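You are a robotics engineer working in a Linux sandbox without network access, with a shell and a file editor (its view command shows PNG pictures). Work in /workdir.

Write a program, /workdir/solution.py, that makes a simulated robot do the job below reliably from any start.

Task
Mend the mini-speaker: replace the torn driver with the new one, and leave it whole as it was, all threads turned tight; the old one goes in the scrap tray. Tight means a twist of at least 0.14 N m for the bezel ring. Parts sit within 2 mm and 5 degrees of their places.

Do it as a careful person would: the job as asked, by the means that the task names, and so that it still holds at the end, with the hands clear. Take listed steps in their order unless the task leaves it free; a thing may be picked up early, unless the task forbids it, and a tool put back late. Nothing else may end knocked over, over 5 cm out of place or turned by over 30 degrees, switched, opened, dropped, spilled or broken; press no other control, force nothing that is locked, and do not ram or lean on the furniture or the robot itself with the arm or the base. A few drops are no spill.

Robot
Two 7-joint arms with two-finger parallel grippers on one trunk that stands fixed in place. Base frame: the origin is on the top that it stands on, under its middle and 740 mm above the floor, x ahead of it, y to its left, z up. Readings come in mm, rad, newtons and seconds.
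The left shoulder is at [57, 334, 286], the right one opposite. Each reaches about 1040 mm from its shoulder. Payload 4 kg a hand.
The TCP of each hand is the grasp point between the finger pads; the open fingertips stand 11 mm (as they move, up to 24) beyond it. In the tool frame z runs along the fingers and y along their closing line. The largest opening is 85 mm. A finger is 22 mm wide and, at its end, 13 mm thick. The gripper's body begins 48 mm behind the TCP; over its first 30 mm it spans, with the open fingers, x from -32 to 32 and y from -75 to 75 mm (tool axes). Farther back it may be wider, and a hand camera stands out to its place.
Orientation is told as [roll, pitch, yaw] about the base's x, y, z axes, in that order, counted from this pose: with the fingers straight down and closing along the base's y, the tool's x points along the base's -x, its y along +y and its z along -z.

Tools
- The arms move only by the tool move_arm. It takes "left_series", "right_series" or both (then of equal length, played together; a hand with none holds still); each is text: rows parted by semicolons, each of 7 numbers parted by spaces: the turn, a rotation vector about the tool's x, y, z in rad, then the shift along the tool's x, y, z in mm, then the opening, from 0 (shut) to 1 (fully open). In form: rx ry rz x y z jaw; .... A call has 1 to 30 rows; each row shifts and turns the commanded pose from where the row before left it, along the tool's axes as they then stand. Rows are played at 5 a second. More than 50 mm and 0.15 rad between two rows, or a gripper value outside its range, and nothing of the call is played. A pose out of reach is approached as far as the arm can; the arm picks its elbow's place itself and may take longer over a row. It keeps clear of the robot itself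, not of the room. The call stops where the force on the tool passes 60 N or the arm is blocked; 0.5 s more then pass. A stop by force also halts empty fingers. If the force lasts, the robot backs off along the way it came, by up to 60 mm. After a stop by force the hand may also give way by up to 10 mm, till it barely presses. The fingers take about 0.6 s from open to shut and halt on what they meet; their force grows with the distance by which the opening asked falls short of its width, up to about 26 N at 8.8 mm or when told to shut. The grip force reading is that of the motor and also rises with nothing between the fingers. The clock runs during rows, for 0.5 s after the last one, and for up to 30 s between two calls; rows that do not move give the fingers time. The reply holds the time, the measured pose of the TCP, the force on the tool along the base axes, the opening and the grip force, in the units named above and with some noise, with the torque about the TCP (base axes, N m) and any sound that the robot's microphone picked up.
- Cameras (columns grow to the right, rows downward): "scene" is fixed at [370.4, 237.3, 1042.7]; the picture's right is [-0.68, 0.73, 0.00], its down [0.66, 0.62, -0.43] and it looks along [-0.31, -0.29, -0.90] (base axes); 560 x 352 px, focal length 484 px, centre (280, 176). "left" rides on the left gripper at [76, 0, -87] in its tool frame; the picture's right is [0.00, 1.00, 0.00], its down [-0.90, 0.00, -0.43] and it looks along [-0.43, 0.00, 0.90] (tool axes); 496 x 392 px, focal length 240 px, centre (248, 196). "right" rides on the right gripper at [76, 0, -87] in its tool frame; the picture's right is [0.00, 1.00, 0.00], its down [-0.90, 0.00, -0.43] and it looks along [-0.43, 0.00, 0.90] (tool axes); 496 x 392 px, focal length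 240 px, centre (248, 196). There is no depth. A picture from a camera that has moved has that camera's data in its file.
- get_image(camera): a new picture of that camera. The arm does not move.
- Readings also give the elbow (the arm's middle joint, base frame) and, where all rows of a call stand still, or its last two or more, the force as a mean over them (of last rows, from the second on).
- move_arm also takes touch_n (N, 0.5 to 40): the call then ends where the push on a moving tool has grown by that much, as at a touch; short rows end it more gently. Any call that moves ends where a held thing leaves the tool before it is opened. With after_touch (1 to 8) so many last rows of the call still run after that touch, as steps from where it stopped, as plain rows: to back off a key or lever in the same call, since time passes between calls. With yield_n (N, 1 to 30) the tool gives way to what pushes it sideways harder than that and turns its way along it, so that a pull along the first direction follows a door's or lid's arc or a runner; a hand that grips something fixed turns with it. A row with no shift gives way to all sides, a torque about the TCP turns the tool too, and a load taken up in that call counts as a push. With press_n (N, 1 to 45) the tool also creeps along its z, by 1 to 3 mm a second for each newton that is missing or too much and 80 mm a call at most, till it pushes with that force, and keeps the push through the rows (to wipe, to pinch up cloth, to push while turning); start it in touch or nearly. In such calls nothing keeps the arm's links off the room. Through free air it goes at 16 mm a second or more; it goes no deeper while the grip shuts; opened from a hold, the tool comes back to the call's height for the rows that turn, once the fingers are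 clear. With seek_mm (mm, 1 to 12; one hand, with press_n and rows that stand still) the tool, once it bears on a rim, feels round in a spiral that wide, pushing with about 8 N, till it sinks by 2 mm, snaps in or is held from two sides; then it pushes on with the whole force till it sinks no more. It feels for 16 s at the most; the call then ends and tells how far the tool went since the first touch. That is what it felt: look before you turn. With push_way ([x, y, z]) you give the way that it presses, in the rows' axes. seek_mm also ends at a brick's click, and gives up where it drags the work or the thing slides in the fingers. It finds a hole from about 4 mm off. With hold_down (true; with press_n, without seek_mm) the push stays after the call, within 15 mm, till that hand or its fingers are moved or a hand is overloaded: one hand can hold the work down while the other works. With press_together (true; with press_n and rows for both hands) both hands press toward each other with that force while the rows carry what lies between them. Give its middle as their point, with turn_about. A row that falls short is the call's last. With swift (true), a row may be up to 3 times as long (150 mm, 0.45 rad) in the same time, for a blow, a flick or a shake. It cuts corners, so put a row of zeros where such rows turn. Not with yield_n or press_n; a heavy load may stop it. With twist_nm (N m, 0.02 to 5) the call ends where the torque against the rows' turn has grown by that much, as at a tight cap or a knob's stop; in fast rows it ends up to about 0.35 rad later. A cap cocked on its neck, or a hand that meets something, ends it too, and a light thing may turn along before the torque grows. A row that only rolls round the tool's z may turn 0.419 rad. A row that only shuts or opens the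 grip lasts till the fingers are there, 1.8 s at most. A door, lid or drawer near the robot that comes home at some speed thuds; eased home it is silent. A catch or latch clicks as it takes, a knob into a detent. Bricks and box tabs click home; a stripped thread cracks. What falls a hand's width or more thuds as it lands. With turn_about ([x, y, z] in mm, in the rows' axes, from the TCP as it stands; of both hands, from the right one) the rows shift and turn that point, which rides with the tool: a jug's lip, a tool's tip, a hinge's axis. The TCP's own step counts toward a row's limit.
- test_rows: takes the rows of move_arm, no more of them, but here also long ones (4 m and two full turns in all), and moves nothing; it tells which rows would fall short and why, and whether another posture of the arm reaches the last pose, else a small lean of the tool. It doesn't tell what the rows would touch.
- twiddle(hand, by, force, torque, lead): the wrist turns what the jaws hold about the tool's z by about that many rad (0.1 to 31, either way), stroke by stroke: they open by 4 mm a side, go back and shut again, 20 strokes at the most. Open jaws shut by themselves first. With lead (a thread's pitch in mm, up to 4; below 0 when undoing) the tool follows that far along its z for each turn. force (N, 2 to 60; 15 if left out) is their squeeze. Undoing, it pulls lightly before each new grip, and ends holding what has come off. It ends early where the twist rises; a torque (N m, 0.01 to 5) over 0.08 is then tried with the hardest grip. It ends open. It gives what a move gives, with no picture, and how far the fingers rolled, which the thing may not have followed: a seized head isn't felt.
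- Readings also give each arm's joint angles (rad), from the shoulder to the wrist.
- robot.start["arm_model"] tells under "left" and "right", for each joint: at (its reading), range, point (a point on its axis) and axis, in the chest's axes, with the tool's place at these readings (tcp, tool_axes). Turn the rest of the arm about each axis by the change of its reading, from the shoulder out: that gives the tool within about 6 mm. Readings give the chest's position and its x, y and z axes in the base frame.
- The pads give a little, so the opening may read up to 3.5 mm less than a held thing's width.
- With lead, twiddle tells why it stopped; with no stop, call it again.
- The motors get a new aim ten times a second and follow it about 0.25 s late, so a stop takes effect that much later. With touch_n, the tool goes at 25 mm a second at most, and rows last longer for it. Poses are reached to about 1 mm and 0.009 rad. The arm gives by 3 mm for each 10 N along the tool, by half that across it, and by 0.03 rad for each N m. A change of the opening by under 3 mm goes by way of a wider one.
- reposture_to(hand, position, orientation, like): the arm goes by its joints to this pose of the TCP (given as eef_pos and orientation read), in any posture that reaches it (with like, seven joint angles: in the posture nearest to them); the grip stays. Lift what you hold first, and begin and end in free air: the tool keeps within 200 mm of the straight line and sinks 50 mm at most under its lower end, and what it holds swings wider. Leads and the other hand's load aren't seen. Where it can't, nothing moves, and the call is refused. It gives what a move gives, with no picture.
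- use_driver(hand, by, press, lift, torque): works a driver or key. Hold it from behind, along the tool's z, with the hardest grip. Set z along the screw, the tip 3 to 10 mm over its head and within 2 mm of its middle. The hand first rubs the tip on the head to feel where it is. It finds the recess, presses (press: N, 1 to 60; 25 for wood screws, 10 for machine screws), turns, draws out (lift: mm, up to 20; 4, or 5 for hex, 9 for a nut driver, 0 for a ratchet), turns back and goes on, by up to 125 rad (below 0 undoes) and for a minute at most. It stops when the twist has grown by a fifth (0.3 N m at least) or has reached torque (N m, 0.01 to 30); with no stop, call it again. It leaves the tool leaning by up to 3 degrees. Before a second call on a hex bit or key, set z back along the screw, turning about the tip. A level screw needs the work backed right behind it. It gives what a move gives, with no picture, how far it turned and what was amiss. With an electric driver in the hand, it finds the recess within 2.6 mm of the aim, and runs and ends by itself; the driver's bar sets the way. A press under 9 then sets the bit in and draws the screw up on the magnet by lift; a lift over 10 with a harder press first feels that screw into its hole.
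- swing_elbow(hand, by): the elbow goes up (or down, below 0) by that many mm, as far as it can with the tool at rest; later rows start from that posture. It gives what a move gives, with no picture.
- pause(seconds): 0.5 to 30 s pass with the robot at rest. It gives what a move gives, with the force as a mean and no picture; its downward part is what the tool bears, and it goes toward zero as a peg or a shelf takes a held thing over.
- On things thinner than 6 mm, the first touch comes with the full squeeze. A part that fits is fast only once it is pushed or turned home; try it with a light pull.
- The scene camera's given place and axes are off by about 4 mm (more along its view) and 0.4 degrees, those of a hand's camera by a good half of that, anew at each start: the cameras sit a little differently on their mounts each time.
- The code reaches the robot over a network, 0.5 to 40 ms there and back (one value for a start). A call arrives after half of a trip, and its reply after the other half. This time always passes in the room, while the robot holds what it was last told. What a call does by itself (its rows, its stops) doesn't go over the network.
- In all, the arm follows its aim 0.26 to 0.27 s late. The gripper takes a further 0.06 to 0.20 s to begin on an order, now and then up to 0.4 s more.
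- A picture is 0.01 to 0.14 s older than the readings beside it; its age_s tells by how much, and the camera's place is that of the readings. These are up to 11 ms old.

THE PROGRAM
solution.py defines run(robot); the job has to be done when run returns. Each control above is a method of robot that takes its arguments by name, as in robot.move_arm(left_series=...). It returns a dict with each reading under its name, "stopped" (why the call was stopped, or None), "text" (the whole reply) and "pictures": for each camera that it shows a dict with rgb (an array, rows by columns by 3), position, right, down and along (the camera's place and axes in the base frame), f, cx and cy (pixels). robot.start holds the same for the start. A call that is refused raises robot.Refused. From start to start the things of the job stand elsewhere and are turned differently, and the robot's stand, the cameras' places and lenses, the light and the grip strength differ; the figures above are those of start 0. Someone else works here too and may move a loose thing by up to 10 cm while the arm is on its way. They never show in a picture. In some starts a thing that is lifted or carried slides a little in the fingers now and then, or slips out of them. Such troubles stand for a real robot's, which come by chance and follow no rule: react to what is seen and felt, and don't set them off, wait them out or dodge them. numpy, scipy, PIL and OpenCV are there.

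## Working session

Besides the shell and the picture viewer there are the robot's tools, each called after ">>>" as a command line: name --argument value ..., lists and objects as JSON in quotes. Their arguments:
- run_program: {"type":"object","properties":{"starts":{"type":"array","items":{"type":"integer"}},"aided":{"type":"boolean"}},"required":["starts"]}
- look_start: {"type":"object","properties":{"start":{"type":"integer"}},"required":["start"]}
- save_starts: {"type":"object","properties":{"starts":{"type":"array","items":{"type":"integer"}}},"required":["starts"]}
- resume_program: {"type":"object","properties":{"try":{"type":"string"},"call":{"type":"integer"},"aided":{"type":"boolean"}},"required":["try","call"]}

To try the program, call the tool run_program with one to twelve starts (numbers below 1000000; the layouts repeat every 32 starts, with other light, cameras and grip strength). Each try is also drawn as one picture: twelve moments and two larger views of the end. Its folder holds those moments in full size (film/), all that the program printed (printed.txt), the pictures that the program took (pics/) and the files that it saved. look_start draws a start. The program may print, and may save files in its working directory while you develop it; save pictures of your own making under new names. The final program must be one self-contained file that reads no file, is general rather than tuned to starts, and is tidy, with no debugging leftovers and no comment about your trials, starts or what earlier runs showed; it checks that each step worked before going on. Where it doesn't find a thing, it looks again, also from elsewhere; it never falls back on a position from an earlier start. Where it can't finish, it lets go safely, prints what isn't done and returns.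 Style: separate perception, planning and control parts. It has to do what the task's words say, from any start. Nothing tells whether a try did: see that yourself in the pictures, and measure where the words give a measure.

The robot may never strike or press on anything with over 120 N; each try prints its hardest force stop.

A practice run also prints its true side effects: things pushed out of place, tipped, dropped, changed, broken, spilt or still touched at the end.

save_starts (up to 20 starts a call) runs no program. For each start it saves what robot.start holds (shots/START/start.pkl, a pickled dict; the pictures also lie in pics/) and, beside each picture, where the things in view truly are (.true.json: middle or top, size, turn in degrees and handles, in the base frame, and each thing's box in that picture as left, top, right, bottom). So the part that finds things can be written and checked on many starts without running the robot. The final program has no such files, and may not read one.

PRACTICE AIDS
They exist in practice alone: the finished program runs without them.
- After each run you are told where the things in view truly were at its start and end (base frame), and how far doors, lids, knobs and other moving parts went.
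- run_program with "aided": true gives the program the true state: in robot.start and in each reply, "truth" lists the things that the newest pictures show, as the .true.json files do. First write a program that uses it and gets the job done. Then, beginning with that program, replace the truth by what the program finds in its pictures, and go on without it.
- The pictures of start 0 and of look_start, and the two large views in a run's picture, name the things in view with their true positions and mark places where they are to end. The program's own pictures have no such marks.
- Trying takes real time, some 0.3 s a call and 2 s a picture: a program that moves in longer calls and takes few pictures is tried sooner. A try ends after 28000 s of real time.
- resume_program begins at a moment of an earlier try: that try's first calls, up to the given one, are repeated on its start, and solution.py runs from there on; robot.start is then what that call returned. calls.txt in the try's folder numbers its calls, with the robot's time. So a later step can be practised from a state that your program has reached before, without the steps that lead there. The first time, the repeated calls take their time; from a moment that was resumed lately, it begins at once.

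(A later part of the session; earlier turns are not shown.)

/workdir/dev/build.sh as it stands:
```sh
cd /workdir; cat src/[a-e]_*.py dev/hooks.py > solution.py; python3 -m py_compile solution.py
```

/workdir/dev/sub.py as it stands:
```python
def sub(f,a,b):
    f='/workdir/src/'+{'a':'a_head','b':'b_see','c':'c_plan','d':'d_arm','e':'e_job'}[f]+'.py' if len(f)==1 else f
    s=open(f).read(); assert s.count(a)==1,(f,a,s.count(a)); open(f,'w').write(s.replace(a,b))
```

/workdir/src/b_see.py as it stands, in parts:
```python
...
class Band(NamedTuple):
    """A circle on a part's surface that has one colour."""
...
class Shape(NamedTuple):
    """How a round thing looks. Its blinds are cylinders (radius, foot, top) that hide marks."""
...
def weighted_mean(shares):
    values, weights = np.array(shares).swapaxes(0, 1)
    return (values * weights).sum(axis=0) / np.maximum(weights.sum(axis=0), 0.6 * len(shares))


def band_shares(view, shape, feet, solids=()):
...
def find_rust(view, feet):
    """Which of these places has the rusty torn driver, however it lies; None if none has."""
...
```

```bash
cd /workdir; cat src/c_plan.py src/d_arm.py
```

```text
# =============================================================================
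# Planning
# =============================================================================

MARGIN = 10.0         # room that is wanted between hand and surroundings
LEAST_MARGIN = 2.0    # room without which a pose is not used
CLEAR_HEIGHT = 86.0   # above any loose thing, wherever it may have been moved
YAW_STEP = math.pi / 18
LEANS = (0.0, 0.17, -0.17, 0.34, -0.34, 0.51, -0.51)   # of the hand, in the grip on a loose part
TURNING_OPENING = 43.0   # the fingertips stand on the ring's top face, even as a press spreads them


def grip_opening(part):
    return 2 * part.radius + 16


def release_opening(part):
    return 2 * part.radius + 9


def hand_points(opening, load=None):
    """Points on the outside of the hand and of its load, in the tool frame."""
    clouds = []
    for box in hand_boxes(opening):
        spacing = 13.0 if box[2][0] > -80 else 26.0
        ticks = [np.linspace(lo, hi, int(math.ceil((hi - lo) / spacing)) + 1) for lo, hi in box]
        grid = np.array(list(itertools.product(*ticks)))
        on_face = np.isclose(grid[:, :, None], np.array(box, float)).any(axis=2)
        clouds.append(grid[on_face.sum(axis=1) >= 2])
    if load:
        clouds.append(load.rims(np.linspace(0, load.part.height, 4)))
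    return np.vstack(clouds)


# The arm keeps clear of the robot itself as if the fingers were always wide open.
OPEN_FINGERS = np.array([[x, side * y, z] for side in (-1, 1) for x in (-12, 12)
                         for y, z in ((56, 10), (66, -27), (75, -42), (75, -78))], float)


def between(start, end, shift, turn):
    """Poses from start (left out) to end in equal steps of at most this shift and turn."""
    change = end - start
    count = max(1, math.ceil(max(np.linalg.norm(change[:3]) / shift,
                                 np.linalg.norm(change[3:]) / turn)))
    return start + np.arange(1, count + 1)[:, None] / count * change


class Reach:
    """Which poses one arm reaches with ease."""

    LEAST_WINDING, EASY_WINDING, MOST_WINDING = 0.45, 5.0, 5.75

    def __init__(self, start, hand):
        self.side = 1 if hand == "left" else -1
        self.shoulder = np.add(start["arm_model"][hand]["point"][1], start["chest position"])

    def wrist(self, poses):
        return poses[..., :3] - WRIST_LENGTH * tool_axes(poses)[..., 2] - self.shoulder

    def bearing(self, poses):
        wrist = self.wrist(poses)
        return np.arctan2(wrist[..., 1], wrist[..., 0])

    def spare(self, poses):
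        """How far the wrist is from being too near to the shoulder, or too far from it."""
        span = np.linalg.norm(self.wrist(poses), axis=-1)
        return np.minimum(span - 258.0, 690.0 - span)

    def winding(self, poses):
        """How far the last joint is wound up from the end of its range, roughly."""
        return self.side * (poses[..., 5] - self.bearing(poses))

    def yaws(self, xy, winding=EASY_WINDING):
        """The yaws at this place that leave the last joint inside its range."""
        bearing = self.bearing(pose_at(xy, 0, 0))
        low, high = sorted(bearing + self.side * np.array([self.LEAST_WINDING, winding]))
        return np.arange(math.ceil(low / YAW_STEP), math.floor(high / YAW_STEP) + 1) * YAW_STEP

    def posture(self, pose):
        """Roughly the joint angles of the usual posture, with the elbow up, at an upright pose."""
        return [-self.side * self.bearing(pose), 0.4, 0.0, 1.8, 0.0, 1.0,
                math.pi - self.winding(pose)]

    def unwrap(self, pose, last_joint):
        """The same pose, with the yaw counted as the last joint is wound."""
        rough = self.bearing(pose) + self.side * (math.pi - last_joint)
        return np.append(pose[:5], rough + wrapped(pose[5] - rough))


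class Planner:
    """Chooses poses and ways for one hand among the things on the table."""

    def __init__(self, reach, world):
        self.reach = reach
        self.world = world

    def room(self, poses, points, ignore=()):
        """For each pose, how far the points stay from all that is not to be touched."""
        poses = np.atleast_2d(poses)
        cloud, fingers = (np.einsum("nij,kj->nki", tool_axes(poses), some) + poses[:, None, :3]
                          for some in (points, OPEN_FINGERS))
        gaps = [solid.gap(cloud).min(axis=1) for solid in self.world.obstacles(ignore)]
        gaps += [solid.gap(fingers).min(axis=1) for solid in ROBOT_BODY
                 if not isinstance(solid, Block)]
        return np.min(gaps + [self.reach.spare(poses) + MARGIN], axis=0)

    def column_room(self, poses, rise, points, ignore=()):
        """The same, for hands that go straight up from these poses by rise."""
        lifts = np.linspace(0, rise, int(rise // 25) + 2)
        return np.min([self.room(raised(poses, lift), points, ignore) for lift in lifts], axis=0)

    def route(self, start, goal, points, ignore=()):
        """The shortest of a family of ways (up, across, down) that keeps its distance."""
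        ends = self.room([start, goal], points, ignore)
        wanted = min(MARGIN, ends.min() - 1.0)
        hanging = -min((points @ tool_axes(pose)[2]).min() for pose in (start, goal))
        lowest = hanging + CLEAR_HEIGHT if distance(start, goal) > 25 else 0.0
        best_room, best_way = -math.inf, None
        for way in sorted(self.ways(start, goal, lowest), key=self.way_cost):
            poses = np.vstack([between(a, b, 12.0, 0.15) for a, b in zip(way, way[1:])])
            room = self.room(poses[::4], points, ignore).min()
            if room > best_room:
                room = self.room(poses, points, ignore).min()
            if room > best_room:
                best_room, best_way = room, way
            if room >= wanted:
                break
        if best_room < min(LEAST_MARGIN, wanted):
            raise Setback("there is no free way for the hand")
        return [b for a, b in zip(best_way, best_way[1:]) if not np.allclose(a, b, atol=1e-3)]

    @staticmethod
    def ways(start, goal, lowest):
        corners = [(start + goal)[:2] / 2 + [ahead, 0] for ahead in (0, 45, 90, 140)]
        corners += [np.array([x, y], float) for x in (140, 190) for y in (-120, 0, 120)]
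        for z in [lowest] + [z for z in (135, 170, 220, 330) if z > lowest + 10]:
            up, over = at_height(start, max(start[2], z)), at_height(goal, max(goal[2], z))
            yield [start, up, over, goal]
            yield [start, up, np.append(up[:3], over[3:]), over, goal]
            yield [start, up, np.append(over[:3], up[3:]), over, goal]
            for xy in corners:
                leaving, arriving = np.r_[xy, up[2:]], np.r_[xy, over[2:]]
                yield [start, up, (leaving + arriving) / 2, over, goal]
                yield [start, up, leaving, arriving, over, goal]

    @staticmethod
    def way_cost(way):
        steps = np.abs(np.diff(way, axis=0))
        return np.hypot(steps[:, 0], steps[:, 1]).sum() + 2 * steps[:, 2].sum() + 10 * len(way)

    def poses_over(self, place, z, opening):
        """The upright poses at this height over a place for which there is room."""
        poses = np.array([pose_at(place, z, yaw) for yaw in self.reach.yaws(place)])
        return poses[self.room(poses, hand_points(opening)) > 6]

    def best_pose(self, poses, room, cost, what):
        """The cheapest of the poses, where lack of room counts as cost."""
        if room.max() < LEAST_MARGIN:
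            raise Setback(f"the hand has no room to {what}")
        cost = cost + 0.6 * np.maximum(MARGIN - room, 0) + 0.03 * np.maximum(30 - room, 0)
        return poses[np.where(room < LEAST_MARGIN, math.inf, cost).argmin()]

    def view_cost(self, poses, target, rise):
        """A cost for poses from above which the camera would see the target badly."""
        eyes = raised(poses, rise)[:, :3] + tool_axes(poses) @ [76.0, 0.0, -87.0]
        rim = Cylinder(target, 25.0, target[2]).top_rim()[::2]
        shares = np.linspace(0.1, 1.0, 12)[:, None, None, None]
        rays = rim + shares * (eyes[:, None] - rim)
        hidden = np.min([solid.gap(rays).min(axis=0) for solid in ROBOT_BODY], axis=0) < 2
        return 6.0 * hidden.mean(axis=1)

    def grip_pose(self, part, holder, foot, yaw):
        """How to grip a part whose foot is here, best upright and at about this yaw.

        Its holder is the speaker, or the part itself if it stands loose.
        Fingers that lean take the part nearer to their lower corners."""
        reach, tips, leans = self.reach, foot[2] + part.tips, LEANS
        if holder is SPEAKER:
            tips, leans = max(tips, NECK_HEIGHT + 0.8), (0.0,)
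        poses = np.array([pose_at(foot, tips, y, pitch=lean)
                          for y in reach.yaws(foot, reach.MOST_WINDING) for lean in leans])
        lean, axes = poses[:, 4:5], tool_axes(poses)
        poses[:, :3] += 12 * lean * axes[..., 0] - tip_length(2 * part.radius) * axes[..., 2]
        poses[:, 2:3] += (FINGER_WIDTH / 2 - 12 * np.abs(lean)) * np.abs(np.sin(lean))
        room = self.column_room(poses, 60.0, hand_points(grip_opening(part)), [holder])
        cost = 0.3 * np.abs(poses[:, 5] - yaw) + 20 * np.abs(poses[:, 4]) \
            + 12 * np.maximum(reach.winding(poses) - reach.EASY_WINDING, 0) \
            + self.view_cost(poses, foot + [0, 0, part.height], 60.0)
        return self.best_pose(poses, room, cost, f"grip the {part.name}")

    def setting_poses(self, load, foot, lean=0.0):
        """For each yaw, the pose that has the load's foot here and the load upright.

        With a lean, the load's top leans away from the arm's shoulder by that much."""
        pitch = math.atan2(load.axis[0], -load.axis[2])
        outward = self.reach.bearing(pose_at(foot, 0, 0))
        poses = np.array([pose_at(foot, foot[2], yaw, -lean * math.sin(outward - yaw),
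                                  pitch + lean * math.cos(outward - yaw))
                          for yaw in self.reach.yaws(foot)])
        poses[:, :3] -= tool_axes(poses) @ load.foot
        return poses

    def setting_room(self, poses, load, ignore=()):
        return self.column_room(poses, 50.0, hand_points(release_opening(load.part), load), ignore)

    def seating_pose(self, load, foot, yaw):
        """How to set the load on the speaker, best at about this yaw."""
        poses = self.setting_poses(load, foot)
        cost = 0.3 * np.abs(poses[:, 5] - yaw) \
            + self.view_cost(poses, np.append(foot[:2], SHOULDER_HEIGHT), 55.0)
        room = self.column_room(poses, 50.0, hand_points(release_opening(load.part)), [SPEAKER])
        return self.best_pose(poses, room, cost, f"put the {load.part.name} on")

    def aside_pose(self, load, near, yaw, also_for=None):
        """How to lay the load on a bare spot of the table near a place."""
        spots = grid_around(*WORK_AREA, 10.0).reshape(-1, 2)
        feet = np.column_stack([spots, np.zeros(len(spots))])
        space = np.min([self.world.table.bare_radius(feet)]
                       + [solid.gap(feet) for solid in self.world.solids()], axis=0)
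        space -= load.part.radius
        upright = np.column_stack([spots, np.zeros((len(spots), 4))])
        spare = np.min([reach.spare(raised(upright, 25.0))
                        for reach in (self.reach, also_for or self.reach)], axis=0)
        from_robot = np.min([solid.gap(feet) for solid in ROBOT_BODY], axis=0)
        cost = 0.5 * np.linalg.norm(spots - near[:2], axis=1) + 2.5 * np.maximum(50 - space, 0) \
            + np.maximum(50 - spare, 0) + 3 * np.maximum(130 - from_robot, 0)
        usable = np.flatnonzero((space > 15) & (spare > 0))
        for index in usable[np.argsort(cost[usable])][:40]:
            poses = self.setting_poses(load, feet[index])
            room = self.setting_room(poses, load)
            if (room > MARGIN).sum() >= 3:
                return self.best_pose(poses, room, 0.3 * np.abs(poses[:, 5] - yaw), "let go")
        raise Trouble(f"there is no bare spot for the {load.part.name}")

    def scrap_pose(self, load, yaw):
        """How to lay the load in the tray: in its middle and upright, as far as the arm allows."""
        tray = self.world.tray
        spots = grid_around(tray.centre, 24.0, 12.0).reshape(-1, 2)
        spots = spots[tray.inset(spots) > TRAY_WALL + load.part.radius + 6]
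        poses, cost = [], []
        for spot, lean in itertools.product(spots, (0.0, 0.08, 0.16, 0.24, 0.32, 0.42)):
            foot = np.append(spot, TRAY_FLOOR + load.part.radius * lean)
            some = self.setting_poses(load, foot, lean)[::2]
            some = some[self.reach.spare(some) > 0]
            poses.extend(some)
            cost.extend(0.08 * distance(spot, tray.centre) + 12 * lean
                        + 0.3 * np.abs(some[:, 5] - yaw))
        if not poses:
            raise Trouble("the tray is out of reach")
        cheapest = np.argsort(cost)[:250]
        poses, cost = np.array(poses)[cheapest], np.array(cost)[cheapest]
        return self.best_pose(poses, self.setting_room(poses, load), cost, "reach into the tray")

    def turning_range(self, xy):
        """The widest range of yaws through which the fingertips can turn the ring here."""
        yaws = self.reach.yaws(xy)
        poses = np.array([pose_at(xy, SPEAKER.height + tip_length(TURNING_OPENING), yaw)
                          for yaw in yaws])
        free = self.column_room(poses, 20.0, hand_points(TURNING_OPENING), [SPEAKER]) > 6.0
        runs, count = ndimage.label(free)
        if not count:
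            return yaws[0], yaws[0]
        widest = yaws[runs == 1 + np.bincount(runs)[1:].argmax()]
        return widest[0], widest[-1]

    def roomier_place(self, foot, wanted):
        """A place close by where the ring turns through a wider range, if one is wanted."""
        best, best_score = None, np.ptp(self.turning_range(foot))
        if best_score >= wanted:
            return None
        for reach, angle in itertools.product((20.0, 30.0, 40.0), np.arange(12) * math.pi / 6):
            place = foot + reach * np.array([math.cos(angle), math.sin(angle), 0.0])
            space = min(solid.gap(place) for solid in self.world.obstacles([SPEAKER]))
            if space > SPEAKER.radius + 8:
                score = min(np.ptp(self.turning_range(place)), 3.2) - 0.02 * reach
                if score > best_score:
                    best, best_score = place, score
        return best


# =============================================================================
# Control
# =============================================================================

STIFFNESS = np.array([7.0, 7.0, 2.5])   # N for each mm that the tool is sent into what it touches
MOST_SLIDE = 9.5   # a part that slides farther than this falls from the fingers


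class Readings:
    """Makes the robot's calls and keeps their newest readings."""

    def __init__(self, robot):
        self.robot = robot
        self.values = dict(robot.start)

    def call(self, name, **arguments):
        reply = getattr(self.robot, name)(**arguments)
        self.values.update(reply)
        return reply["stopped"]


class Arm:
    """Moves one arm and its fingers."""

    def __init__(self, readings, hand):
        self.readings = readings
        self.hand = hand
        self.reach = Reach(readings.robot.start, hand)
        self.jaw = FULL_OPENING   # the opening that is asked for

    def read(self, name):
        return self.readings.values[f"{self.hand}_{name}"]

    @property
    def pose(self):
        pose = np.array([*self.read("eef_pos"), *self.read("orientation")], float)
        return self.reach.unwrap(pose, self.read("joint angles")[6])

    @property
    def opening(self):
        return self.read("width")

    @property
    def push(self):
        """The force with which the tool bears on what is under it."""
        return self.read("wrist_force")[2]

    @property
    def twist(self):
        return abs(self.read("moment")[2])

    @property
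    def is_tangled(self):
        """Whether the shoulder has flipped over, or a joint is wound up near to its limit."""
        joints = np.array(self.read("joint angles"))
        return joints[1] < -0.15 or np.abs(joints[[0, 2, 4]]).max() > 2.7

    def solids(self):
        pose, elbow = self.pose, np.array(self.read("elbow"), float)
        along = tool_axes(pose)[:, 2]
        return [Rod(self.reach.shoulder, elbow, 65.0),
                Rod(pose[:3] - 80 * along, pose[:3] - WRIST_LENGTH * along, 95.0)]

    def play(self, steps, **options):
        """Plays steps (turn and shift in the tool's axes); tells why they were stopped, if so."""
        jaw = min(self.jaw / FULL_OPENING, 1.0)
        rows = [" ".join(f"{value:.4f}" for value in (*step, jaw)) for step in steps]
        for first in range(0, len(rows), 30):
            series = {f"{self.hand}_series": "; ".join(rows[first:first + 30])}
            stopped = self.readings.call("move_arm", **series, **options)
            if stopped:
                # Whether a part has really left the fingers is told by their opening.
                return None if "left the tool" in stopped else stopped
        return None

    def rest(self, rows=1):
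        self.play(np.zeros((rows, 6)))

    def set_jaw(self, opening):
        self.jaw = opening
        self.rest()

    def weight(self):
        """What the tool bears, as the mean of several readings."""
        forces = []
        for _ in range(8):
            self.rest()
            forces.append(self.push)
        return -float(np.mean(forces))

    def move(self, goal, shift=40.0, **options):
        """Goes straight to the goal; tells why it was stopped, if so."""
        start = self.pose
        poses = np.vstack([start, between(start, goal, shift, 0.14)])
        axes = tool_axes(poses)
        turns = Rotation.from_matrix(axes[:-1].transpose(0, 2, 1) @ axes[1:]).as_rotvec()
        shifts = np.einsum("nji,nj->ni", axes[:-1], np.diff(poses[:, :3], axis=0))
        return self.play(np.hstack([turns, shifts]), **options)

    def travel(self, goal, shift=40.0):
        """Goes to the goal through free air and makes sure that it got there."""
        for _ in range(3):
            if self.move(goal, shift):
                raise Setback(f"the {self.hand} arm was stopped on its way")
            error = self.pose - goal
            if np.linalg.norm(error[:3]) < 7 and np.abs(error[3:]).max() < 0.04:
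                return
        raise Setback(f"the {self.hand} arm cannot reach where it should")

    def reposture(self, goal):
        """Goes by the joints to an upright pose in free air, into the usual posture."""
        with suppress(self.readings.robot.Refused):
            self.readings.call("reposture_to", hand=self.hand, position=goal[:3].tolist(),
                               orientation=[0.0, 0.0, float(wrapped(goal[5]))],
                               like=[float(angle) for angle in self.reach.posture(goal)])

    def nudge(self, goal, **options):
        """A short move to the goal's height. Errors as small as the arm's own scatter are
        corrected only in part, since correcting them fully would add to that scatter."""
        pose = self.pose
        error = goal - pose
        across = np.clip(np.linalg.norm(error[:2]) / 2.0, 0.3, 1.0)
        turning = np.clip(np.linalg.norm(error[3:]) / 0.025, 0.3, 1.0)
        return self.move(pose + error * [across, across, 1.0, *[turning] * 3], 3.5, **options)

    def home_in(self, goal, tolerance=0.6):
        """Corrects the pose until it is right; tells whether it touched something."""
        for _ in range(8):
            if np.linalg.norm((self.pose - goal) * [1, 1, 0.4, 25, 25, 5]) < tolerance:
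                break
            if self.nudge(goal, touch_n=4):
                return True
        return False

    def feel_down(self, line, lowest, step=3.0):
        """Sinks along the vertical through a pose until it touches; tells whether it did."""
        for _ in range(math.ceil((self.pose[2] - lowest) / step) + 4):
            if self.pose[2] < lowest + 0.7:
                return False
            goal = at_height(line, max(self.pose[2] - step, lowest))
            if self.nudge(goal, touch_n=3) or self.push > 3:
                return True
        raise Setback(f"the {self.hand} arm cannot sink")

    def ease_up(self, line, rise):
        """Rises along the vertical through a pose, in steps that keep close to it."""
        for z in np.linspace(0, rise, math.ceil(rise / 6) + 1)[1:] + self.pose[2]:
            if self.nudge(at_height(line, z)):
                raise Setback(f"the {self.hand} hand was stopped as it rose")

    def press(self, force):
        """Bears straight down with about this force, by pushing against the arm's own give."""
        for _ in range(5):
            excess = np.array(self.read("wrist_force")) - [0.0, 0.0, force]
            if np.abs(excess).max() < 2.0:
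                break
            shift = (excess / STIFFNESS) @ tool_axes(self.pose)
            rows = math.ceil(np.linalg.norm(shift) / 2)
            self.play([[0, 0, 0, *shift / rows]] * rows)

    def lift_off(self):
        """Takes the fingertips off what they press on."""
        clear = self.pose[2] + 12.0
        for _ in range(4):
            rise = max(self.push, 0.0) / STIFFNESS[2] + clear - self.pose[2]
            if rise < 3.0:
                break
            rows = math.ceil(rise / 4)
            self.play([[0, 0, 0, 0, 0, -rise / rows]] * rows)

    def turn(self, angle, step, twist=None):
        """Turns about the vertical as a ring on its thread does.

        Returns how far it got, and whether it ended at the twist."""
        before, rows = self.pose[5], math.ceil(abs(angle) / step)
        row = [0, 0, -angle / rows, 0, 0, -angle / rows * THREAD_PITCH / (2 * math.pi)]
        stopped = self.play([row] * rows, **({"twist_nm": twist} if twist else {}))
        return self.pose[5] - before, "torque" in (stopped or "")

    def picture(self):
        return self.readings.robot.get_image(camera=self.hand)["pictures"][self.hand]
```

```bash
cd /workdir; cat src/e_job.py | head -330
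```

```text
class Worker:
    """Looks, picks and places with one hand, while the other waits out of the way."""

    HOVER = 50.0   # how far over a part the hand stops to look at it

    def __init__(self, robot):
        readings = Readings(robot)
        self.arms = {hand: Arm(readings, hand) for hand in ("left", "right")}
        self.eyes = {hand: Eye(robot.start, hand) for hand in self.arms}
        self.world = World()
        self.load = self.view = None
        self.take(max(self.arms.values(), key=lambda arm: arm.reach.side * arm.pose[1]))

    # ----- choosing the hand

    def take(self, arm):
        self.arm, self.eye = arm, self.eyes[arm.hand]
        self.other = next(other for other in self.arms.values() if other is not arm)
        self.planner = Planner(arm.reach, self.world)
        self.world.idle_arm = self.other.solids()

    def parking_pose(self):
        side = self.arm.reach.side
        return pose_at((420.0, 300.0 * side), 420.0, side * math.pi / 2)

    def change_hands(self):
        self.go(self.parking_pose())
        self.take(self.other)

    def ease(self, arm, things):
        """How much reach the arm has to spare for all these things.

        Over the speaker the hand must be upright; elsewhere it may lean to reach farther in."""
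        spares = []
        for thing in things:
            place = self.world.tray.centre if thing is TRAY else self.world.places[thing]
            spare = arm.reach.spare(pose_at(place, 40.0, 0.0))
            spares.append(spare + {SPEAKER: 0.0, TRAY: 125.0}.get(thing, 60.0))
        return min(spares)

    def choose_hand(self, *things, enough=0.0):
        """Changes hands if only the other reaches these things; tells whether one does."""
        self.find(*things)
        own, other = self.ease(self.arm, things), self.ease(self.other, things)
        if own < enough and other > max(own, 0.0):
            self.change_hands()
        return max(own, other) > 0

    # ----- moving and looking

    def go(self, goal, ignore=()):
        """Goes to a pose by a free way, and keeps the arm in a good posture."""
        arm = self.arm
        if arm.is_tangled:
            with suppress(Setback):
                self.follow_route(self.parking_pose(), ignore)
            note("NOTE tangled", arm.pose, arm.read("joint angles"))
            if arm.pose[2] > self.parking_pose()[2] - 40:
                arm.reposture(self.parking_pose())
            note("NOTE untangled", arm.pose, arm.read("joint angles"))
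        self.follow_route(goal, ignore)
        if arm.read("elbow")[2] < 430:
            arm.readings.call("swing_elbow", hand=arm.hand, by=120)

    def follow_route(self, goal, ignore):
        arm = self.arm
        points = hand_points(arm.opening, self.load)
        for pose in self.planner.route(arm.pose, goal, points, ignore):
            arm.travel(pose, 30.0 if self.load else 40.0)
            self.check_grip()

    def check_grip(self):
        if self.load and self.arm.opening < self.load.width - 12:
            part, self.load = self.load.part, None
            self.world.put(part, None)
            raise Setback(f"the {part.name} slipped from the fingers")

    def look(self):
        """Takes a picture, corrects the world by it and returns the things that it shows."""
        self.arm.rest()
        self.check_grip()
        self.view = self.eye.view(self.arm.picture(), self.arm.opening, self.load)
        return self.world.update(self.view, self.eye.calibrated)

    def lookouts(self):
        """Poses that overlook the table, the nearer side first, and last one over the speaker."""
        side = math.copysign(1.0, self.arm.pose[1])
        for x, y, z, pitch in ((250, 110, 315, 0.5), (250, -110, 315, 0.5), (330, 0, 320, 0.3),
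                               (170, 0, 260, 0.4)):
            yield pose_at((x, side * y), z, 0.3 * self.arm.reach.side, pitch=pitch)
        if self.world.places.get(SPEAKER) is not None:
            poses = self.planner.poses_over(self.world.places[SPEAKER], 150.0, self.arm.opening)
            yield from poses[len(poses) // 2:][:1]

    def missing(self, things):
        places = {**self.world.places, TRAY: self.world.tray}
        return [thing for thing in things if thing in places and places[thing] is None]

    def find(self, *things):
        """Looks for things from one lookout after the other, until their places are known."""
        for lookout in self.lookouts():
            if not self.missing(things):
                return
            with suppress(Setback):
                self.go(lookout)
            self.look()
        for thing in self.missing(things):
            raise Setback(f"the {getattr(thing, 'name', thing)} was not found")

    def survey(self):
        self.change_hands()
        for lookout in itertools.islice(self.lookouts(), 2):
            self.go(lookout)
            self.look()

    def calibrate(self, part):
        """Looks at a part from several sides and heights to learn how the camera is mounted."""
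        if self.eye.calibrated:
            return
        sightings = []
        for rise, share in ((115, 0.0), (115, 1.0), (45, 1.0), (45, 0.5), (45, 0.0)):
            self.find(part)
            poses = self.planner.poses_over(self.world.places[part],
                                            self.world.height_of(part) + rise, self.arm.opening)
            if len(poses):
                self.go(poses[round(share * (len(poses) - 1))])
                if part in self.look():
                    sightings.append((self.view, self.world.places[part]))
        if len(sightings) < 3 or not self.eye.calibrate(sightings, self.world.shape_of(part), 0.0,
                                                        self.world.solids([part])):
            raise Setback("the hand's camera could not be calibrated")
        self.look()

    def hover_over(self, thing, plan):
        """Goes to the pose that plan gives for the thing's place and a wished yaw, until the thing
        is seen to be there. Where it is not seen, the next look is from another side."""
        arm, yaw = self.arm, self.arm.pose[5]
        for _ in range(4):
            self.find(thing)
            place = self.world.places[thing]
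            self.go(plan(place, yaw))
            yaw = arm.pose[5]
            if thing not in self.look():
                self.world.places[thing] = None
                yaw += arm.reach.side * (1.5 if arm.reach.winding(arm.pose) < 3.5 else -3.0)
            elif distance(self.world.places[thing], place) < 6:
                return self.world.places[thing]
        raise Setback(f"the {thing.name} could not be seen from close by")

    # ----- picking

    def pick(self, part):
        """Grips a part, on the speaker or where it stands, and lifts it clear."""
        arm, world = self.arm, self.world
        seated = part in world.stack
        holder = SPEAKER if seated else part
        self.calibrate(holder)

        def foot_at(place):
            if holder is SPEAKER:
                return np.append(place[:2], part.seat) + world.misfits.get(part, 0.0)
            return place

        def grip_at(place, yaw):
            return self.planner.grip_pose(part, holder, foot_at(place), yaw)

        arm.set_jaw(grip_opening(part))
        place = self.hover_over(holder, lambda *plan: raised(grip_at(*plan), self.HOVER))
        grip = grip_at(place, arm.pose[5])
        self.go(raised(grip, self.HOVER))
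        if arm.move(raised(grip, 3.0), touch_n=5) or arm.home_in(grip):
            raise Setback(f"the fingers met something beside the {part.name}")
        arm.set_jaw(0.0)
        # The torn driver may be taken however it lies.
        if abs(arm.opening - 2 * part.radius) > (25.0 if holder is TORN_DRIVER else 1.9):
            arm.set_jaw(grip_opening(part))
            raise Setback(f"the fingers did not close on the {part.name}")
        axes = tool_axes(arm.pose)
        foot = (foot_at(place) - arm.pose[:3]) @ axes
        self.load = Load(part, foot * [1, 0, 1], axes[2] * [1, 0, 1], arm.opening)
        if seated and part is RING and self.lifts_speaker(grip):
            self.let_go()
            world.ring_fast = True
            raise Setback("the ring is still on its thread")
        world.take_up(part)
        arm.ease_up(grip, grip[2] + max(part.lead_in * seated + 4.0, 6.0) - arm.pose[2])
        note("picked", part.name, arm.opening)
        self.check_grip()

    def lifts_speaker(self, line):
        """Lifts the load a little. If the speaker comes along, sets it down and tells so."""
        arm, low = self.arm, self.arm.pose[2]
        arm.ease_up(line, 6.0)
        weight = arm.weight()
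        note("weight", weight)
        if weight < 0.6 * SPEAKER_WEIGHT:
            return False
        arm.feel_down(line, low - 3.0)
        return True

    # ----- placing

    def let_go(self):
        """Opens the fingers around the load; returns where its foot then is."""
        arm, load = self.arm, self.load
        arm.set_jaw(release_opening(load.part))
        self.load = None
        return arm.pose[:3] + tool_axes(arm.pose) @ load.foot

    def draw_off(self, part, pose):
        """Draws the open fingers up from a part, and looks at it."""
        self.arm.ease_up(pose, part.height - part.tips + 2)
        self.arm.travel(raised(pose, self.HOVER))
        return self.look()

    def set_down(self, pose):
        """Lowers the load until it stands, about at this pose, and lets go of it."""
        arm, part = self.arm, self.load.part
        self.go(raised(pose, 20.0))
        touched = arm.feel_down(pose, pose[2] - 7.0, step=5.0)
        self.check_grip()
        note("set down", part.name, arm.pose[2] - pose[2], touched)
        self.world.put(part, self.let_go())
        if part not in self.draw_off(part, at_height(pose, arm.pose[2])):
            self.world.put(part, None)

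    def lay_aside(self, also_for=None):
        self.set_down(self.planner.aside_pose(self.load, self.arm.pose, self.arm.pose[5], also_for))

    def lay_in_tray(self):
        world = self.world
        for _ in range(4):
            self.find(TRAY)
            before = world.tray
            pose = self.planner.scrap_pose(self.load, self.arm.pose[5])
            self.go(raised(pose, 75.0))
            if TRAY not in self.look():
                world.tray = None
            elif distance(world.tray.centre, before.centre) < 8:
                self.set_down(pose)
                return
        raise Setback("the tray could not be seen from close by")

    def seat(self):
        """Lowers the load into its seat on the speaker. Until it sits, it counts as a misfit."""
        arm, world, part = self.arm, self.world, self.load.part
        world.misfits[part] = np.zeros(3)

        def pose_over(place, yaw):
            return self.planner.seating_pose(self.load, np.append(place[:2], part.seat), yaw)

        rise = 75.0 if part is RING else 55.0
        place = self.hover_over(SPEAKER, lambda *plan: raised(pose_over(*plan), rise))
        pose = pose_over(place, arm.pose[5])
        self.go(raised(pose, part.lead_in + 16), [SPEAKER])
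        touched = (arm.feel_down(pose, pose[2] + part.lead_in + 2)
                   or arm.home_in(raised(pose, part.lead_in + 2))
                   or arm.feel_down(pose, pose[2] - 7.0))
        note("seat", part.name, arm.pose[:3] - pose[:3], arm.push, arm.opening)
        self.check_grip()
        if not (touched and self.is_in(pose)):
            world.note_refusal(part)
            arm.ease_up(pose, max(pose[2] + part.lead_in + MOST_SLIDE - arm.pose[2], 6.0))
            raise Setback(f"the {part.name} does not go into its seat")
        self.let_go()
        world.stack.append(part)
        self.draw_off(part, at_height(pose, arm.pose[2]))
        self.find(SPEAKER)
        world.check_seat(self.view, part)
        if part not in world.stack or part in world.misfits:
            raise Setback(f"the {part.name} does not sit right")

    def is_in(self, pose):
        """Whether the load, which touches something, is in the seat that it has at this pose.

        It touches early if it is on a rim, but also if it has slid down in the fingers."""
        part, early = self.load.part, self.arm.pose[2] - pose[2]
        if early < 1.7:
            return True
        if part is RING:
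            return self.lifts_speaker(pose)
        return early < min(MOST_SLIDE + 2.0, part.lead_in - 3.0)

    def make_room(self, turn):
        """Moves the speaker a little, if the hand has no room there to give its ring this turn."""
        arm, world = self.arm, self.world
        self.find(SPEAKER)
        place = self.planner.roomier_place(world.places[SPEAKER] * [1, 1, 0], turn)
        if place is not None:
            note("hand", arm.hand, "mount", self.eye.error, "shift to", place)
            self.pick(SPEAKER)
            poses = self.planner.setting_poses(self.load, place)
            pose = poses[np.abs(poses[:, 5] - arm.pose[5]).argmin()]
            arm.travel(raised(pose, 5.0), 10.0)
            arm.feel_down(pose, pose[2] - 3.0)
            self.check_grip()
            world.places[SPEAKER] = self.let_go() * [1, 1, 0]
            self.draw_off(SPEAKER, pose)

    def recover(self):
        """After a setback: frees the hand from where it is, and takes a fresh look."""
        arm = self.arm
        with suppress(Setback):
            self.check_grip()
        arm.travel(at_height(arm.pose, max(arm.pose[2] + 10.0, 150.0)), 15.0)
        if not self.load:
            arm.set_jaw(FULL_OPENING)
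        self.look()

    def withdraw(self):
        """Sets down what is still held, and takes the hand clear."""
        arm = self.arm
        if self.load:
            with suppress(Trouble):
                self.lay_aside()
        if self.load:
            arm.feel_down(arm.pose, 15.0, step=7.0)
            self.let_go()
        self.go(at_height(arm.pose, max(arm.pose[2], 200.0)))


class RingTurner:
    """Turns the ring in strokes, with the fingertips pressing on its top face."""

    LIGHT_PRESS = 14.0
    FIRM_PRESS = 38.0
    FREE_TWIST = 0.10    # a ring that runs free takes less than this
    PROOF_TWIST = 0.17   # the twist that is asked for, and a margin
```

```bash
cd /workdir; cat src/e_job.py | tail -n +331; cat dev/hooks.py; cat dev/e20.py
```

```text
    MOST_TWIST = 0.30
    FREE_RUN = THREAD_LENGTH - 1.2   # up to here the ring runs free
    OVERRUN = 2.2        # turned beyond the thread's end, to be sure that the ring is off
    PLAY = 0.06          # the hand gives by less than this turn under the proof twist
    MOST_STROKES = 30

    def __init__(self, worker):
        self.worker = worker
        self.tight_height = None
        self.depth = THREAD_LENGTH   # how far the ring is turned down its thread
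        self.resisted = False        # whether the last turn ended at its twist

    @property
    def arm(self):
        return self.worker.arm

    def touch(self, sense):
        """Sets the fingertips on the ring for a stroke (sense 1 unscrews, -1 screws down).

        Returns the turn that there is room for."""
        worker, tips = self.worker, tip_length(TURNING_OPENING)
        worker.choose_hand(SPEAKER)
        worker.calibrate(SPEAKER)
        if self.depth > 3.0:
            worker.make_room(1.0)
        arm = self.arm

        def stroke(place):
            low, high = worker.planner.turning_range(place)
            if high - low < 0.3:
                raise Setback("the hand has no room to turn the ring")
            # A stroke that screws down leaves room to turn back a little.
            first, last = (low, high) if sense > 0 else (max(high - 0.35, (low + high) / 2), low)
            return pose_at(place, SPEAKER.height + place[2] + tips, first), abs(last - first)

        if arm.jaw != TURNING_OPENING:
            arm.set_jaw(TURNING_OPENING)
        place = worker.hover_over(SPEAKER,
                                  lambda place, _: raised(stroke(place)[0], 18.0 - place[2]))
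        line, room = stroke(place)
        worker.go(raised(line, 15.0), [SPEAKER])
        if not (arm.feel_down(line, line[2] + 4.0, 6.0) or arm.home_in(raised(line, 3.5))
                or arm.feel_down(line, line[2] - 6.0)):
            raise Setback("the fingertips do not find the ring")
        self.gauge()
        note("ring", place, room)
        return room

    def gauge(self):
        """Presses lightly, and corrects the count of the turns by the ring's height."""
        self.arm.press(self.LIGHT_PRESS)
        height = self.arm.pose[2]
        self.tight_height = self.tight_height or height
        depth = THREAD_LENGTH - (height - self.tight_height) / THREAD_PITCH * 2 * math.pi
        note("gauge", self.depth, depth, _ST.get('th', 0.0))
        self.depth = float(np.clip(self.depth, depth - 2.8, depth + 2.8))

    def turn(self, angle, press, step, twist=None):
        """Presses and turns; returns how far."""
        if abs(angle) < 0.05:
            return 0.0
        self.arm.press(press)
        turned, self.resisted = self.arm.turn(angle, step, twist)
        self.depth -= turned
        note("turned", turned, self.resisted, self.arm.read("moment")[2], self.depth, _ST.get("th", 0.0), self.arm.read("wrist_force"), self.arm.opening)
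        return abs(turned)

    def let_off(self):
        """Takes the fingertips off the ring; if they slid down beside it, they open first."""
        self.arm.press(4.0)
        if self.arm.opening > 2 * RING.radius - 6:
            self.arm.set_jaw(grip_opening(RING))
        self.arm.lift_off()

    def unscrew(self):
        if self.depth < 1.0:
            # A ring that has only just taken comes off only after it was turned down a little.
            self.turn(-min(self.touch(-1), 1.5), self.LIGHT_PRESS, 0.2)
            self.let_off()
        for _ in range(self.MOST_STROKES):
            room = self.touch(1)
            if self.depth > self.FREE_RUN:
                room -= self.turn(min(room, 1.3), self.FIRM_PRESS, 0.1)
                if self.arm.twist > self.FREE_TWIST:
                    self.depth = THREAD_LENGTH
            if self.depth <= self.FREE_RUN:
                self.turn(min(room, self.depth + self.OVERRUN), self.LIGHT_PRESS, 0.2)
            self.let_off()
            if self.depth < 0.2 - self.OVERRUN:
                self.depth = 0.0
                return
        raise Trouble("the ring does not come loose")

    def screw_tight(self):
        for _ in range(self.MOST_STROKES):
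            room, self.resisted = self.touch(-1), False
            free_run = np.clip(self.FREE_RUN - self.depth, 0, room)
            room -= self.turn(-free_run, self.LIGHT_PRESS, 0.2, self.FREE_TWIST)
            snug = self.resisted or self.depth > self.FREE_RUN - 0.1
            tight = snug and room > 0.6 and self.pull_home(room)
            self.let_off()
            if tight:
                return
        raise Trouble("the ring does not get tight")

    def pull_home(self, room):
        """Turns the ring slowly up to its stop; tells whether it is then tight."""
        self.turn(-min(room - 0.3, 2.6), self.FIRM_PRESS, 0.04, self.PROOF_TWIST)
        if not (self.resisted or self.arm.twist > self.PROOF_TWIST):
            return False
        self.turn(-0.3, self.FIRM_PRESS, 0.04, self.MOST_TWIST)
        if not self.holds():
            return False
        self.gauge()
        if self.depth < self.FREE_RUN - 1.0:
            raise Trouble("the ring jams before it is down")
        return True

    def holds(self):
        """Whether the ring stands the asked twist both ways: first back, and last home."""
        back = self.turn(0.35, self.FIRM_PRESS, 0.02, self.PROOF_TWIST)
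        if not self.resisted:
            return False
        if back > self.PLAY:
            # The thread binds only after some slack, so the ring is set well past that slack.
            self.turn(0.08, self.FIRM_PRESS, 0.02)
            self.arm.rest(15)
        home = self.turn(-0.2, self.FIRM_PRESS, 0.02, self.PROOF_TWIST)
        note("NOTE holds", back, home, self.resisted, _ST.get('th', 0.0))
        return self.resisted and home < self.PLAY


class Repair:
    """The steps of the job, in their order."""

    MOST_SETBACKS = 10
    MOST_STEPS = 50

    def __init__(self, robot):
        self.worker = Worker(robot)
        self.world = self.worker.world
        self.turner = RingTurner(self.worker)
        self.prepared = self.tight = False

    def open_steps(self):
        """What is still to do, judged from how things now stand."""
        world, load = self.world, self.worker.load
        closed = TORN_DRIVER in world.stack

        def is_in_the_way(part):
            at_hand = part in world.stack or (load and load.part is part)
            return at_hand and (closed or part in world.misfits)

        steps = [
            (not self.prepared, "find the parts", self.prepare),
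            (is_in_the_way(RING) and world.ring_fast, "unscrew the bezel ring", self.unscrew),
            *[(is_in_the_way(part), f"lay the {part.name} aside", partial(self.bring, part, None))
              for part in (RING, CAP, NEW_DRIVER)],
            (NEW_DRIVER not in world.stack and not world.in_tray(TORN_DRIVER),
             "scrap the torn driver", partial(self.bring, TORN_DRIVER, TRAY)),
            *[(closed or part not in world.stack, f"fit the {part.name}",
               partial(self.bring, part, SPEAKER)) for part in (NEW_DRIVER, CAP, RING)],
            (not self.tight, "screw the bezel ring tight", self.screw_tight)]
        return [(name, step) for is_open, name, step in steps if is_open]

    def work(self):
        setbacks = 0
        for _ in range(self.MOST_STEPS):
            if not self.open_steps():
                return
            name, step = self.open_steps()[0]
            try:
                step()
                note("done", name)
            except Setback:
                setbacks += 1
                if setbacks > self.MOST_SETBACKS:
                    raise
                with suppress(Setback):
                    self.worker.recover()
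        raise Trouble("the work makes no headway")

    def prepare(self):
        worker = self.worker
        if worker.load:
            worker.lay_aside()
        if not self.world.tray:
            worker.survey()
        worker.choose_hand(SPEAKER, NEW_DRIVER, TRAY, enough=25.0)
        worker.calibrate(SPEAKER)
        worker.make_room(2.2)
        self.prepared = True

    def bring(self, part, target):
        """Carries a part to the speaker or the tray, or with no target lays it aside."""
        worker = self.worker
        if not worker.load:
            worker.find(part)
            source = SPEAKER if part in self.world.stack else part
            if not worker.choose_hand(source, target or source):
                worker.choose_hand(source)
                worker.pick(part)
                worker.lay_aside(also_for=worker.other.reach)
                return
            worker.pick(part)
        {None: worker.lay_aside, TRAY: worker.lay_in_tray, SPEAKER: worker.seat}[target]()

    def unscrew(self):
        self.turner.unscrew()
        self.world.ring_fast = False

    def screw_tight(self):
        self.turner.screw_tight()
        self.tight = True


def run(robot):
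    repair = Repair(robot)
    try:
        repair.work()
    except (Trouble, robot.Refused) as trouble:
        undone = "; ".join(name for name, _ in repair.open_steps())
        print(f"Stopped: {trouble}. Not done: {undone}.")
    with suppress(Trouble, robot.Refused):
        repair.worker.withdraw()


# ---- development hooks
import pickle as _pk, traceback as _tb
np.set_printoptions(precision=2,suppress=True,linewidth=200)
_LOG=[]; _T={}; _F=open('notes.txt','w'); _ST={}
def note(*a):
    t=_ST['rd'].values['time'] if 'rd' in _ST else 0
    print('%6.1f'%t,*[('%.2f'%x if isinstance(x,float) else x) for x in a],file=_F,flush=True)
_ri=Readings.__init__
def _init(self,robot): _ri(self,robot); _ST['rd']=self
Readings.__init__=_init
_rc=Readings.call
_C=open('trace.txt','w')
def _call(self,name,**k):
    r=_rc(self,name,**k); h='left' if 'left_series' in k or k.get('hand')=='left' else 'right'; v=self.values
    print(v['time'],h[0],v[h+'_eef_pos'],v[h+'_orientation'],'F',v[h+'_wrist_force'],'M',v[h+'_moment'][2],'w',v[h+'_width'],'el',round(v[h+'_elbow'][2]),'q',np.round(v[h+'_joint angles'],1),{a:b for a,b in k.items() if 'series' not in a},(r or '')[:80],
          ' / '.join(l for l in v['text'].split('\n') if not l.startswith(('left','right','chest','time','stopped'))),file=_C,flush=True)
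    return r
Readings.call=_call
def _picture(self):
    r=self.readings.robot.get_image(camera=self.hand); _ST['pic']=dict(r['pictures'][self.hand]); _ST['truth']=r.get('truth',[])
    return r['pictures'][self.hand]
Arm.picture=_picture
_tv=Arm.travel
def _travel(self,goal,*a):
    try: _tv(self,goal,*a)
    except Setback as e:
        if 'cannot reach' in str(e):
            p=self.pose; A=tool_axes(p); row=np.r_[Rotation.from_matrix(A.T@tool_axes(goal)).as_rotvec(),(goal-p)[:3]@A,min(self.jaw/85,1)]
            note('SHORT',p,goal,self.read('joint angles'),self.readings.robot.test_rows(**{self.hand+'_series':' '.join('%.4f'%v for v in row)})['text'])
        raise
Arm.travel=_travel
_look=Worker.look
_NAMES={'speaker':'mini-speaker body'}
def _wlook(self):
    before={p.name:v for p,v in self.world.places.items()}; stack=[p.name for p in self.world.stack]
    seen=_look(self); T={t['name']:t for t in _ST['truth']}; o=[]
    for p,v in self.world.places.items():
        t=T.get(_NAMES.get(p.name,p.name))
        if p in seen: o.append('%s %s'%(p.name[:4],np.round(v,1))+(' err %s'%np.round(v[:2]-t['centre'][:2],1) if t else ''))
        elif v is None: o.append(p.name[:4]+' LOST')
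    if TRAY in seen: o.append('tray %s'%np.round(self.world.tray.centre))
    for n,t in T.items():
        if 'centre' in t and any(k in n for k in('body','bezel','cap','new d','torn d','tray')):
            c=np.array(t['centre']); old=_T.get(n); _T[n]=c
            if old is not None and np.linalg.norm(c-old)>12 and ('body' in n or 'tray' in n or ('new d' in n and c[2]<20 and old[2]<20)): o.append('MOVED %s %s->%s'%(n,old,c))
            if any(p.name==n and v is None for p,v in self.world.places.items()): o.append('TRUE %s %s'%(n,c))
        if 'centre' in t and any(k in n for k in('body','bezel','cap','new d','torn d')) and t.get('tilt',0)>4: o.append('TILT %s %s %s'%(n,t['centre'],t['tilt']))
    if self.load: o.append('LOAD %s %.1f'%(self.load.part.name[:4],self.arm.opening))
    note('look',len(_LOG),*o)
    ld=self.load
    _LOG.append(dict(pic=_ST['pic'],truth=_ST['truth'],hand=self.arm.hand,pose=self.arm.pose,opening=self.arm.opening,error=self.eye.error.copy(),calibrated=self.eye.calibrated,
        load=ld and (ld.part.name,ld.foot,ld.axis,ld.width),before=before,stack=stack,after={p.name:v for p,v in self.world.places.items()},time=self.arm.readings.values['time'],in_tool=tuple(self.eye.in_tool)))
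    return seen
Worker.look=_wlook

def _T_(v): return {t['name']:t for t in v.get('truth',[])}
_ST['th']=0.0; _ST['prev']=None
_rc2=Readings.call
def _call2(self,name,**k):
    h='left' if 'left_series' in k or k.get('hand')=='left' else 'right'
    q0=self.values[h+'_joint angles'][6]; f0=self.values[h+'_wrist_force'][2]
    r=_rc2(self,name,**k); T=_T_(self.values)
    if 'bezel ring' in T and 'mini-speaker body' in T:
        rel=math.radians(T['bezel ring']['yaw']-T['mini-speaker body']['yaw'])
        if _ST['prev'] is not None:
            guess=0.0
            if f0>6 and name=='move_arm': guess=-sum(float(r_.split()[2]) for r_ in k[h+'_series'].split(';'))
            if r and guess: guess=math.copysign(abs(self.values[h+'_joint angles'][6]-q0),guess)
            _ST['th']+=guess+wrapped(rel-_ST['prev']-guess)
        _ST['prev']=rel
    return r
Readings.call=_call2
RingTurner.MOST_STROKES=12
_run=run
def run(robot):
    _ti=Trouble.__init__
    def ti(self,*a): _ti(self,*a); note('TROUBLE',*a,[f.name for f in _tb.extract_stack()[-6:-1]])
    Trouble.__init__=ti
    try: _run(robot)
    finally: note('NOTE end th',_ST['th']); _pk.dump(_LOG,open('log.pkl','wb'))
from e16 import *
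# cap with grey bands: detection and false positives;  rust finder
st=dict(n=0,found=0,miss=[],false=[],rust=[],rustfalse=[],rustmiss=0)
k=0
for run,i,l in looks(sys.argv[1:]):
    t=truth(l,'mesh cap'); k+=1
    loose=t and t['centre'][2]<6
    tt=truth(l,'torn driver'); tl=tt and tt['centre'][2]<25
    if k%3 and not (tl and tt.get('tilt',0)>5): continue
    v=view_of(run,l); w=world_of(l); w.places.pop(S.CAP,None); w.places.pop(S.TORN_DRIVER,None)
    w.tray=S.find_tray(v,w.solids()) 
    fl=w.floor(*S.WORK_AREA)
    f=w.sight(v,S.CAP,fl,0.05)
    if f is not None and not(t and S.distance(f,t['centre'])<6): st['false'].append((run,i,f.round().tolist()))
    if loose and v.sees(S.Cylinder(np.array(t['centre']),24,10).top_rim(),w.solids()).mean()>.9:
        st['n']+=1
        if f is None: st['miss'].append((run,i))
    r=S.find_rust(v,fl)
    if r is not None:
        if tl and S.distance(r,tt['centre'])<20: st['rust'].append((round(S.distance(r,tt['centre']),1),tt.get('tilt',0)))
        elif 'torn driver' not in l['stack'] and not(l['load'] and l['load'][0]=='torn driver'): st['rustfalse'].append((run,i,r.round().tolist()))
    elif tl and tt.get('tilt',0)>5: st['rustmiss']+=1
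print(st)
```

```bash
cd /workdir/dev; cat e16.py | head -60; cat sub.py; cat > p5.py <<'EOF'
from sub import sub
sub('b','''def find_rust(view, feet):
    """Which of these places has the rusty torn driver, however it lies; None if none has."""
    inside, around = (weighted_mean(band_shares(
        view, Shape((), tuple(Band(radius, 18.0, "brown") for radius in radii)), feet))
        for radii in ((4.0, 11.0, 18.0), (40.0,)))
    score = inside - 2 * around
    if score.max() < 0.6:
        return None
''','''def find_rust(view, feet):
    """Which of these places has the rusty torn driver, however it lies; None if none has."""
    def share(colour, *radii):
        bands = tuple(Band(radius, 18.0, colour) for radius in radii)
        return weighted_mean(band_shares(view, Shape((), bands), feet))

    amid_table_or_tray = share("table", 42.0) + share("red", 42.0) > 0.6
    score = (share("brown", 4.0, 11.0, 18.0) - 2 * share("brown", 40.0)) * amid_table_or_tray
    if score.max() < 0.6:
        return None
''')
EOF
python3 p5.py; cd ..; sh dev/build.sh; cd dev; time python3 e20.py '041*' '042*' 2>&1 | tail -5
```

```text
# collect close looks at loose parts -> cases.pkl ; evaluate
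from vis import *
import os
P={p.name:p for p in (S.RING,S.CAP,S.NEW_DRIVER,S.TORN_DRIVER,S.SPEAKER)}
NM={'speaker':'mini-speaker body'}
ST={}
def view_of(run,l):
    n=int(run.split('start')[1])%32
    if n not in ST: ST[n]=pickle.load(open(f'/workdir/shots/{n}/start.pkl','rb'))
    eye=S.Eye(ST[n],l['hand']); eye.in_tool=S.Camera(*l['in_tool']); eye.error=l['error']
    return eye.view(l['pic'],l['opening'],l['load'] and S.Load(P[l['load'][0]],*l['load'][1:]))
def looks(pats):
    for f in sorted(f for a in pats for f in glob.glob(f'/workdir/runs/{a}*/log.pkl')):
        try: L=pickle.load(open(f,'rb'))
        except Exception: continue
        for i,l in enumerate(L):
            if l['calibrated'] and 'in_tool' in l: yield f.split('/')[-2],i,l
def world_of(l):
    w=S.World(); w.stack=[P[k] for k in l['stack']]; w.places={P[k]:x for k,x in l['after'].items()}; return w
def truth(l,name):
    for t in l['truth']:
        if t['name']==NM.get(name,name): return t
if __name__=='__main__':
    import collections
    E=collections.defaultdict(list)
    for run,i,l in looks(['03','04']):
        cam=np.array(l['pic']['position'])
        for k,x in l['after'].items():
            t=truth(l,k); b=l['before'].get(k)
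            if x is None or t is None or t.get('tilt',0)>3 or (b is not None and np.array_equal(b,x)): continue
            d=np.linalg.norm(cam-x); off=np.hypot(*(l['pose'][:2]-x[:2]))
            if d<260 and off<40: E[k+('/open' if k=='speaker' and 'bezel ring' not in l['stack'] else '')].append((np.hypot(*(x[:2]-t['centre'][:2])),run.replace('_start','/'),i))
    for k,v in E.items():
        e=np.array([a[0] for a in v]); print(k,len(v),np.percentile(e,[50,90,99]),[(round(a,1),b,c) for a,b,c in sorted(v)[::-1][:7]])
def sub(f,a,b):
    f='/workdir/src/'+{'a':'a_head','b':'b_see','c':'c_plan','d':'d_arm','e':'e_job'}[f]+'.py' if len(f)==1 else f
    s=open(f).read(); assert s.count(a)==1,(f,a,s.count(a)); open(f,'w').write(s.replace(a,b))
Still running in the background as job /tmp/bash_jobs.1000/2071064d4782 (pid 3274).
```

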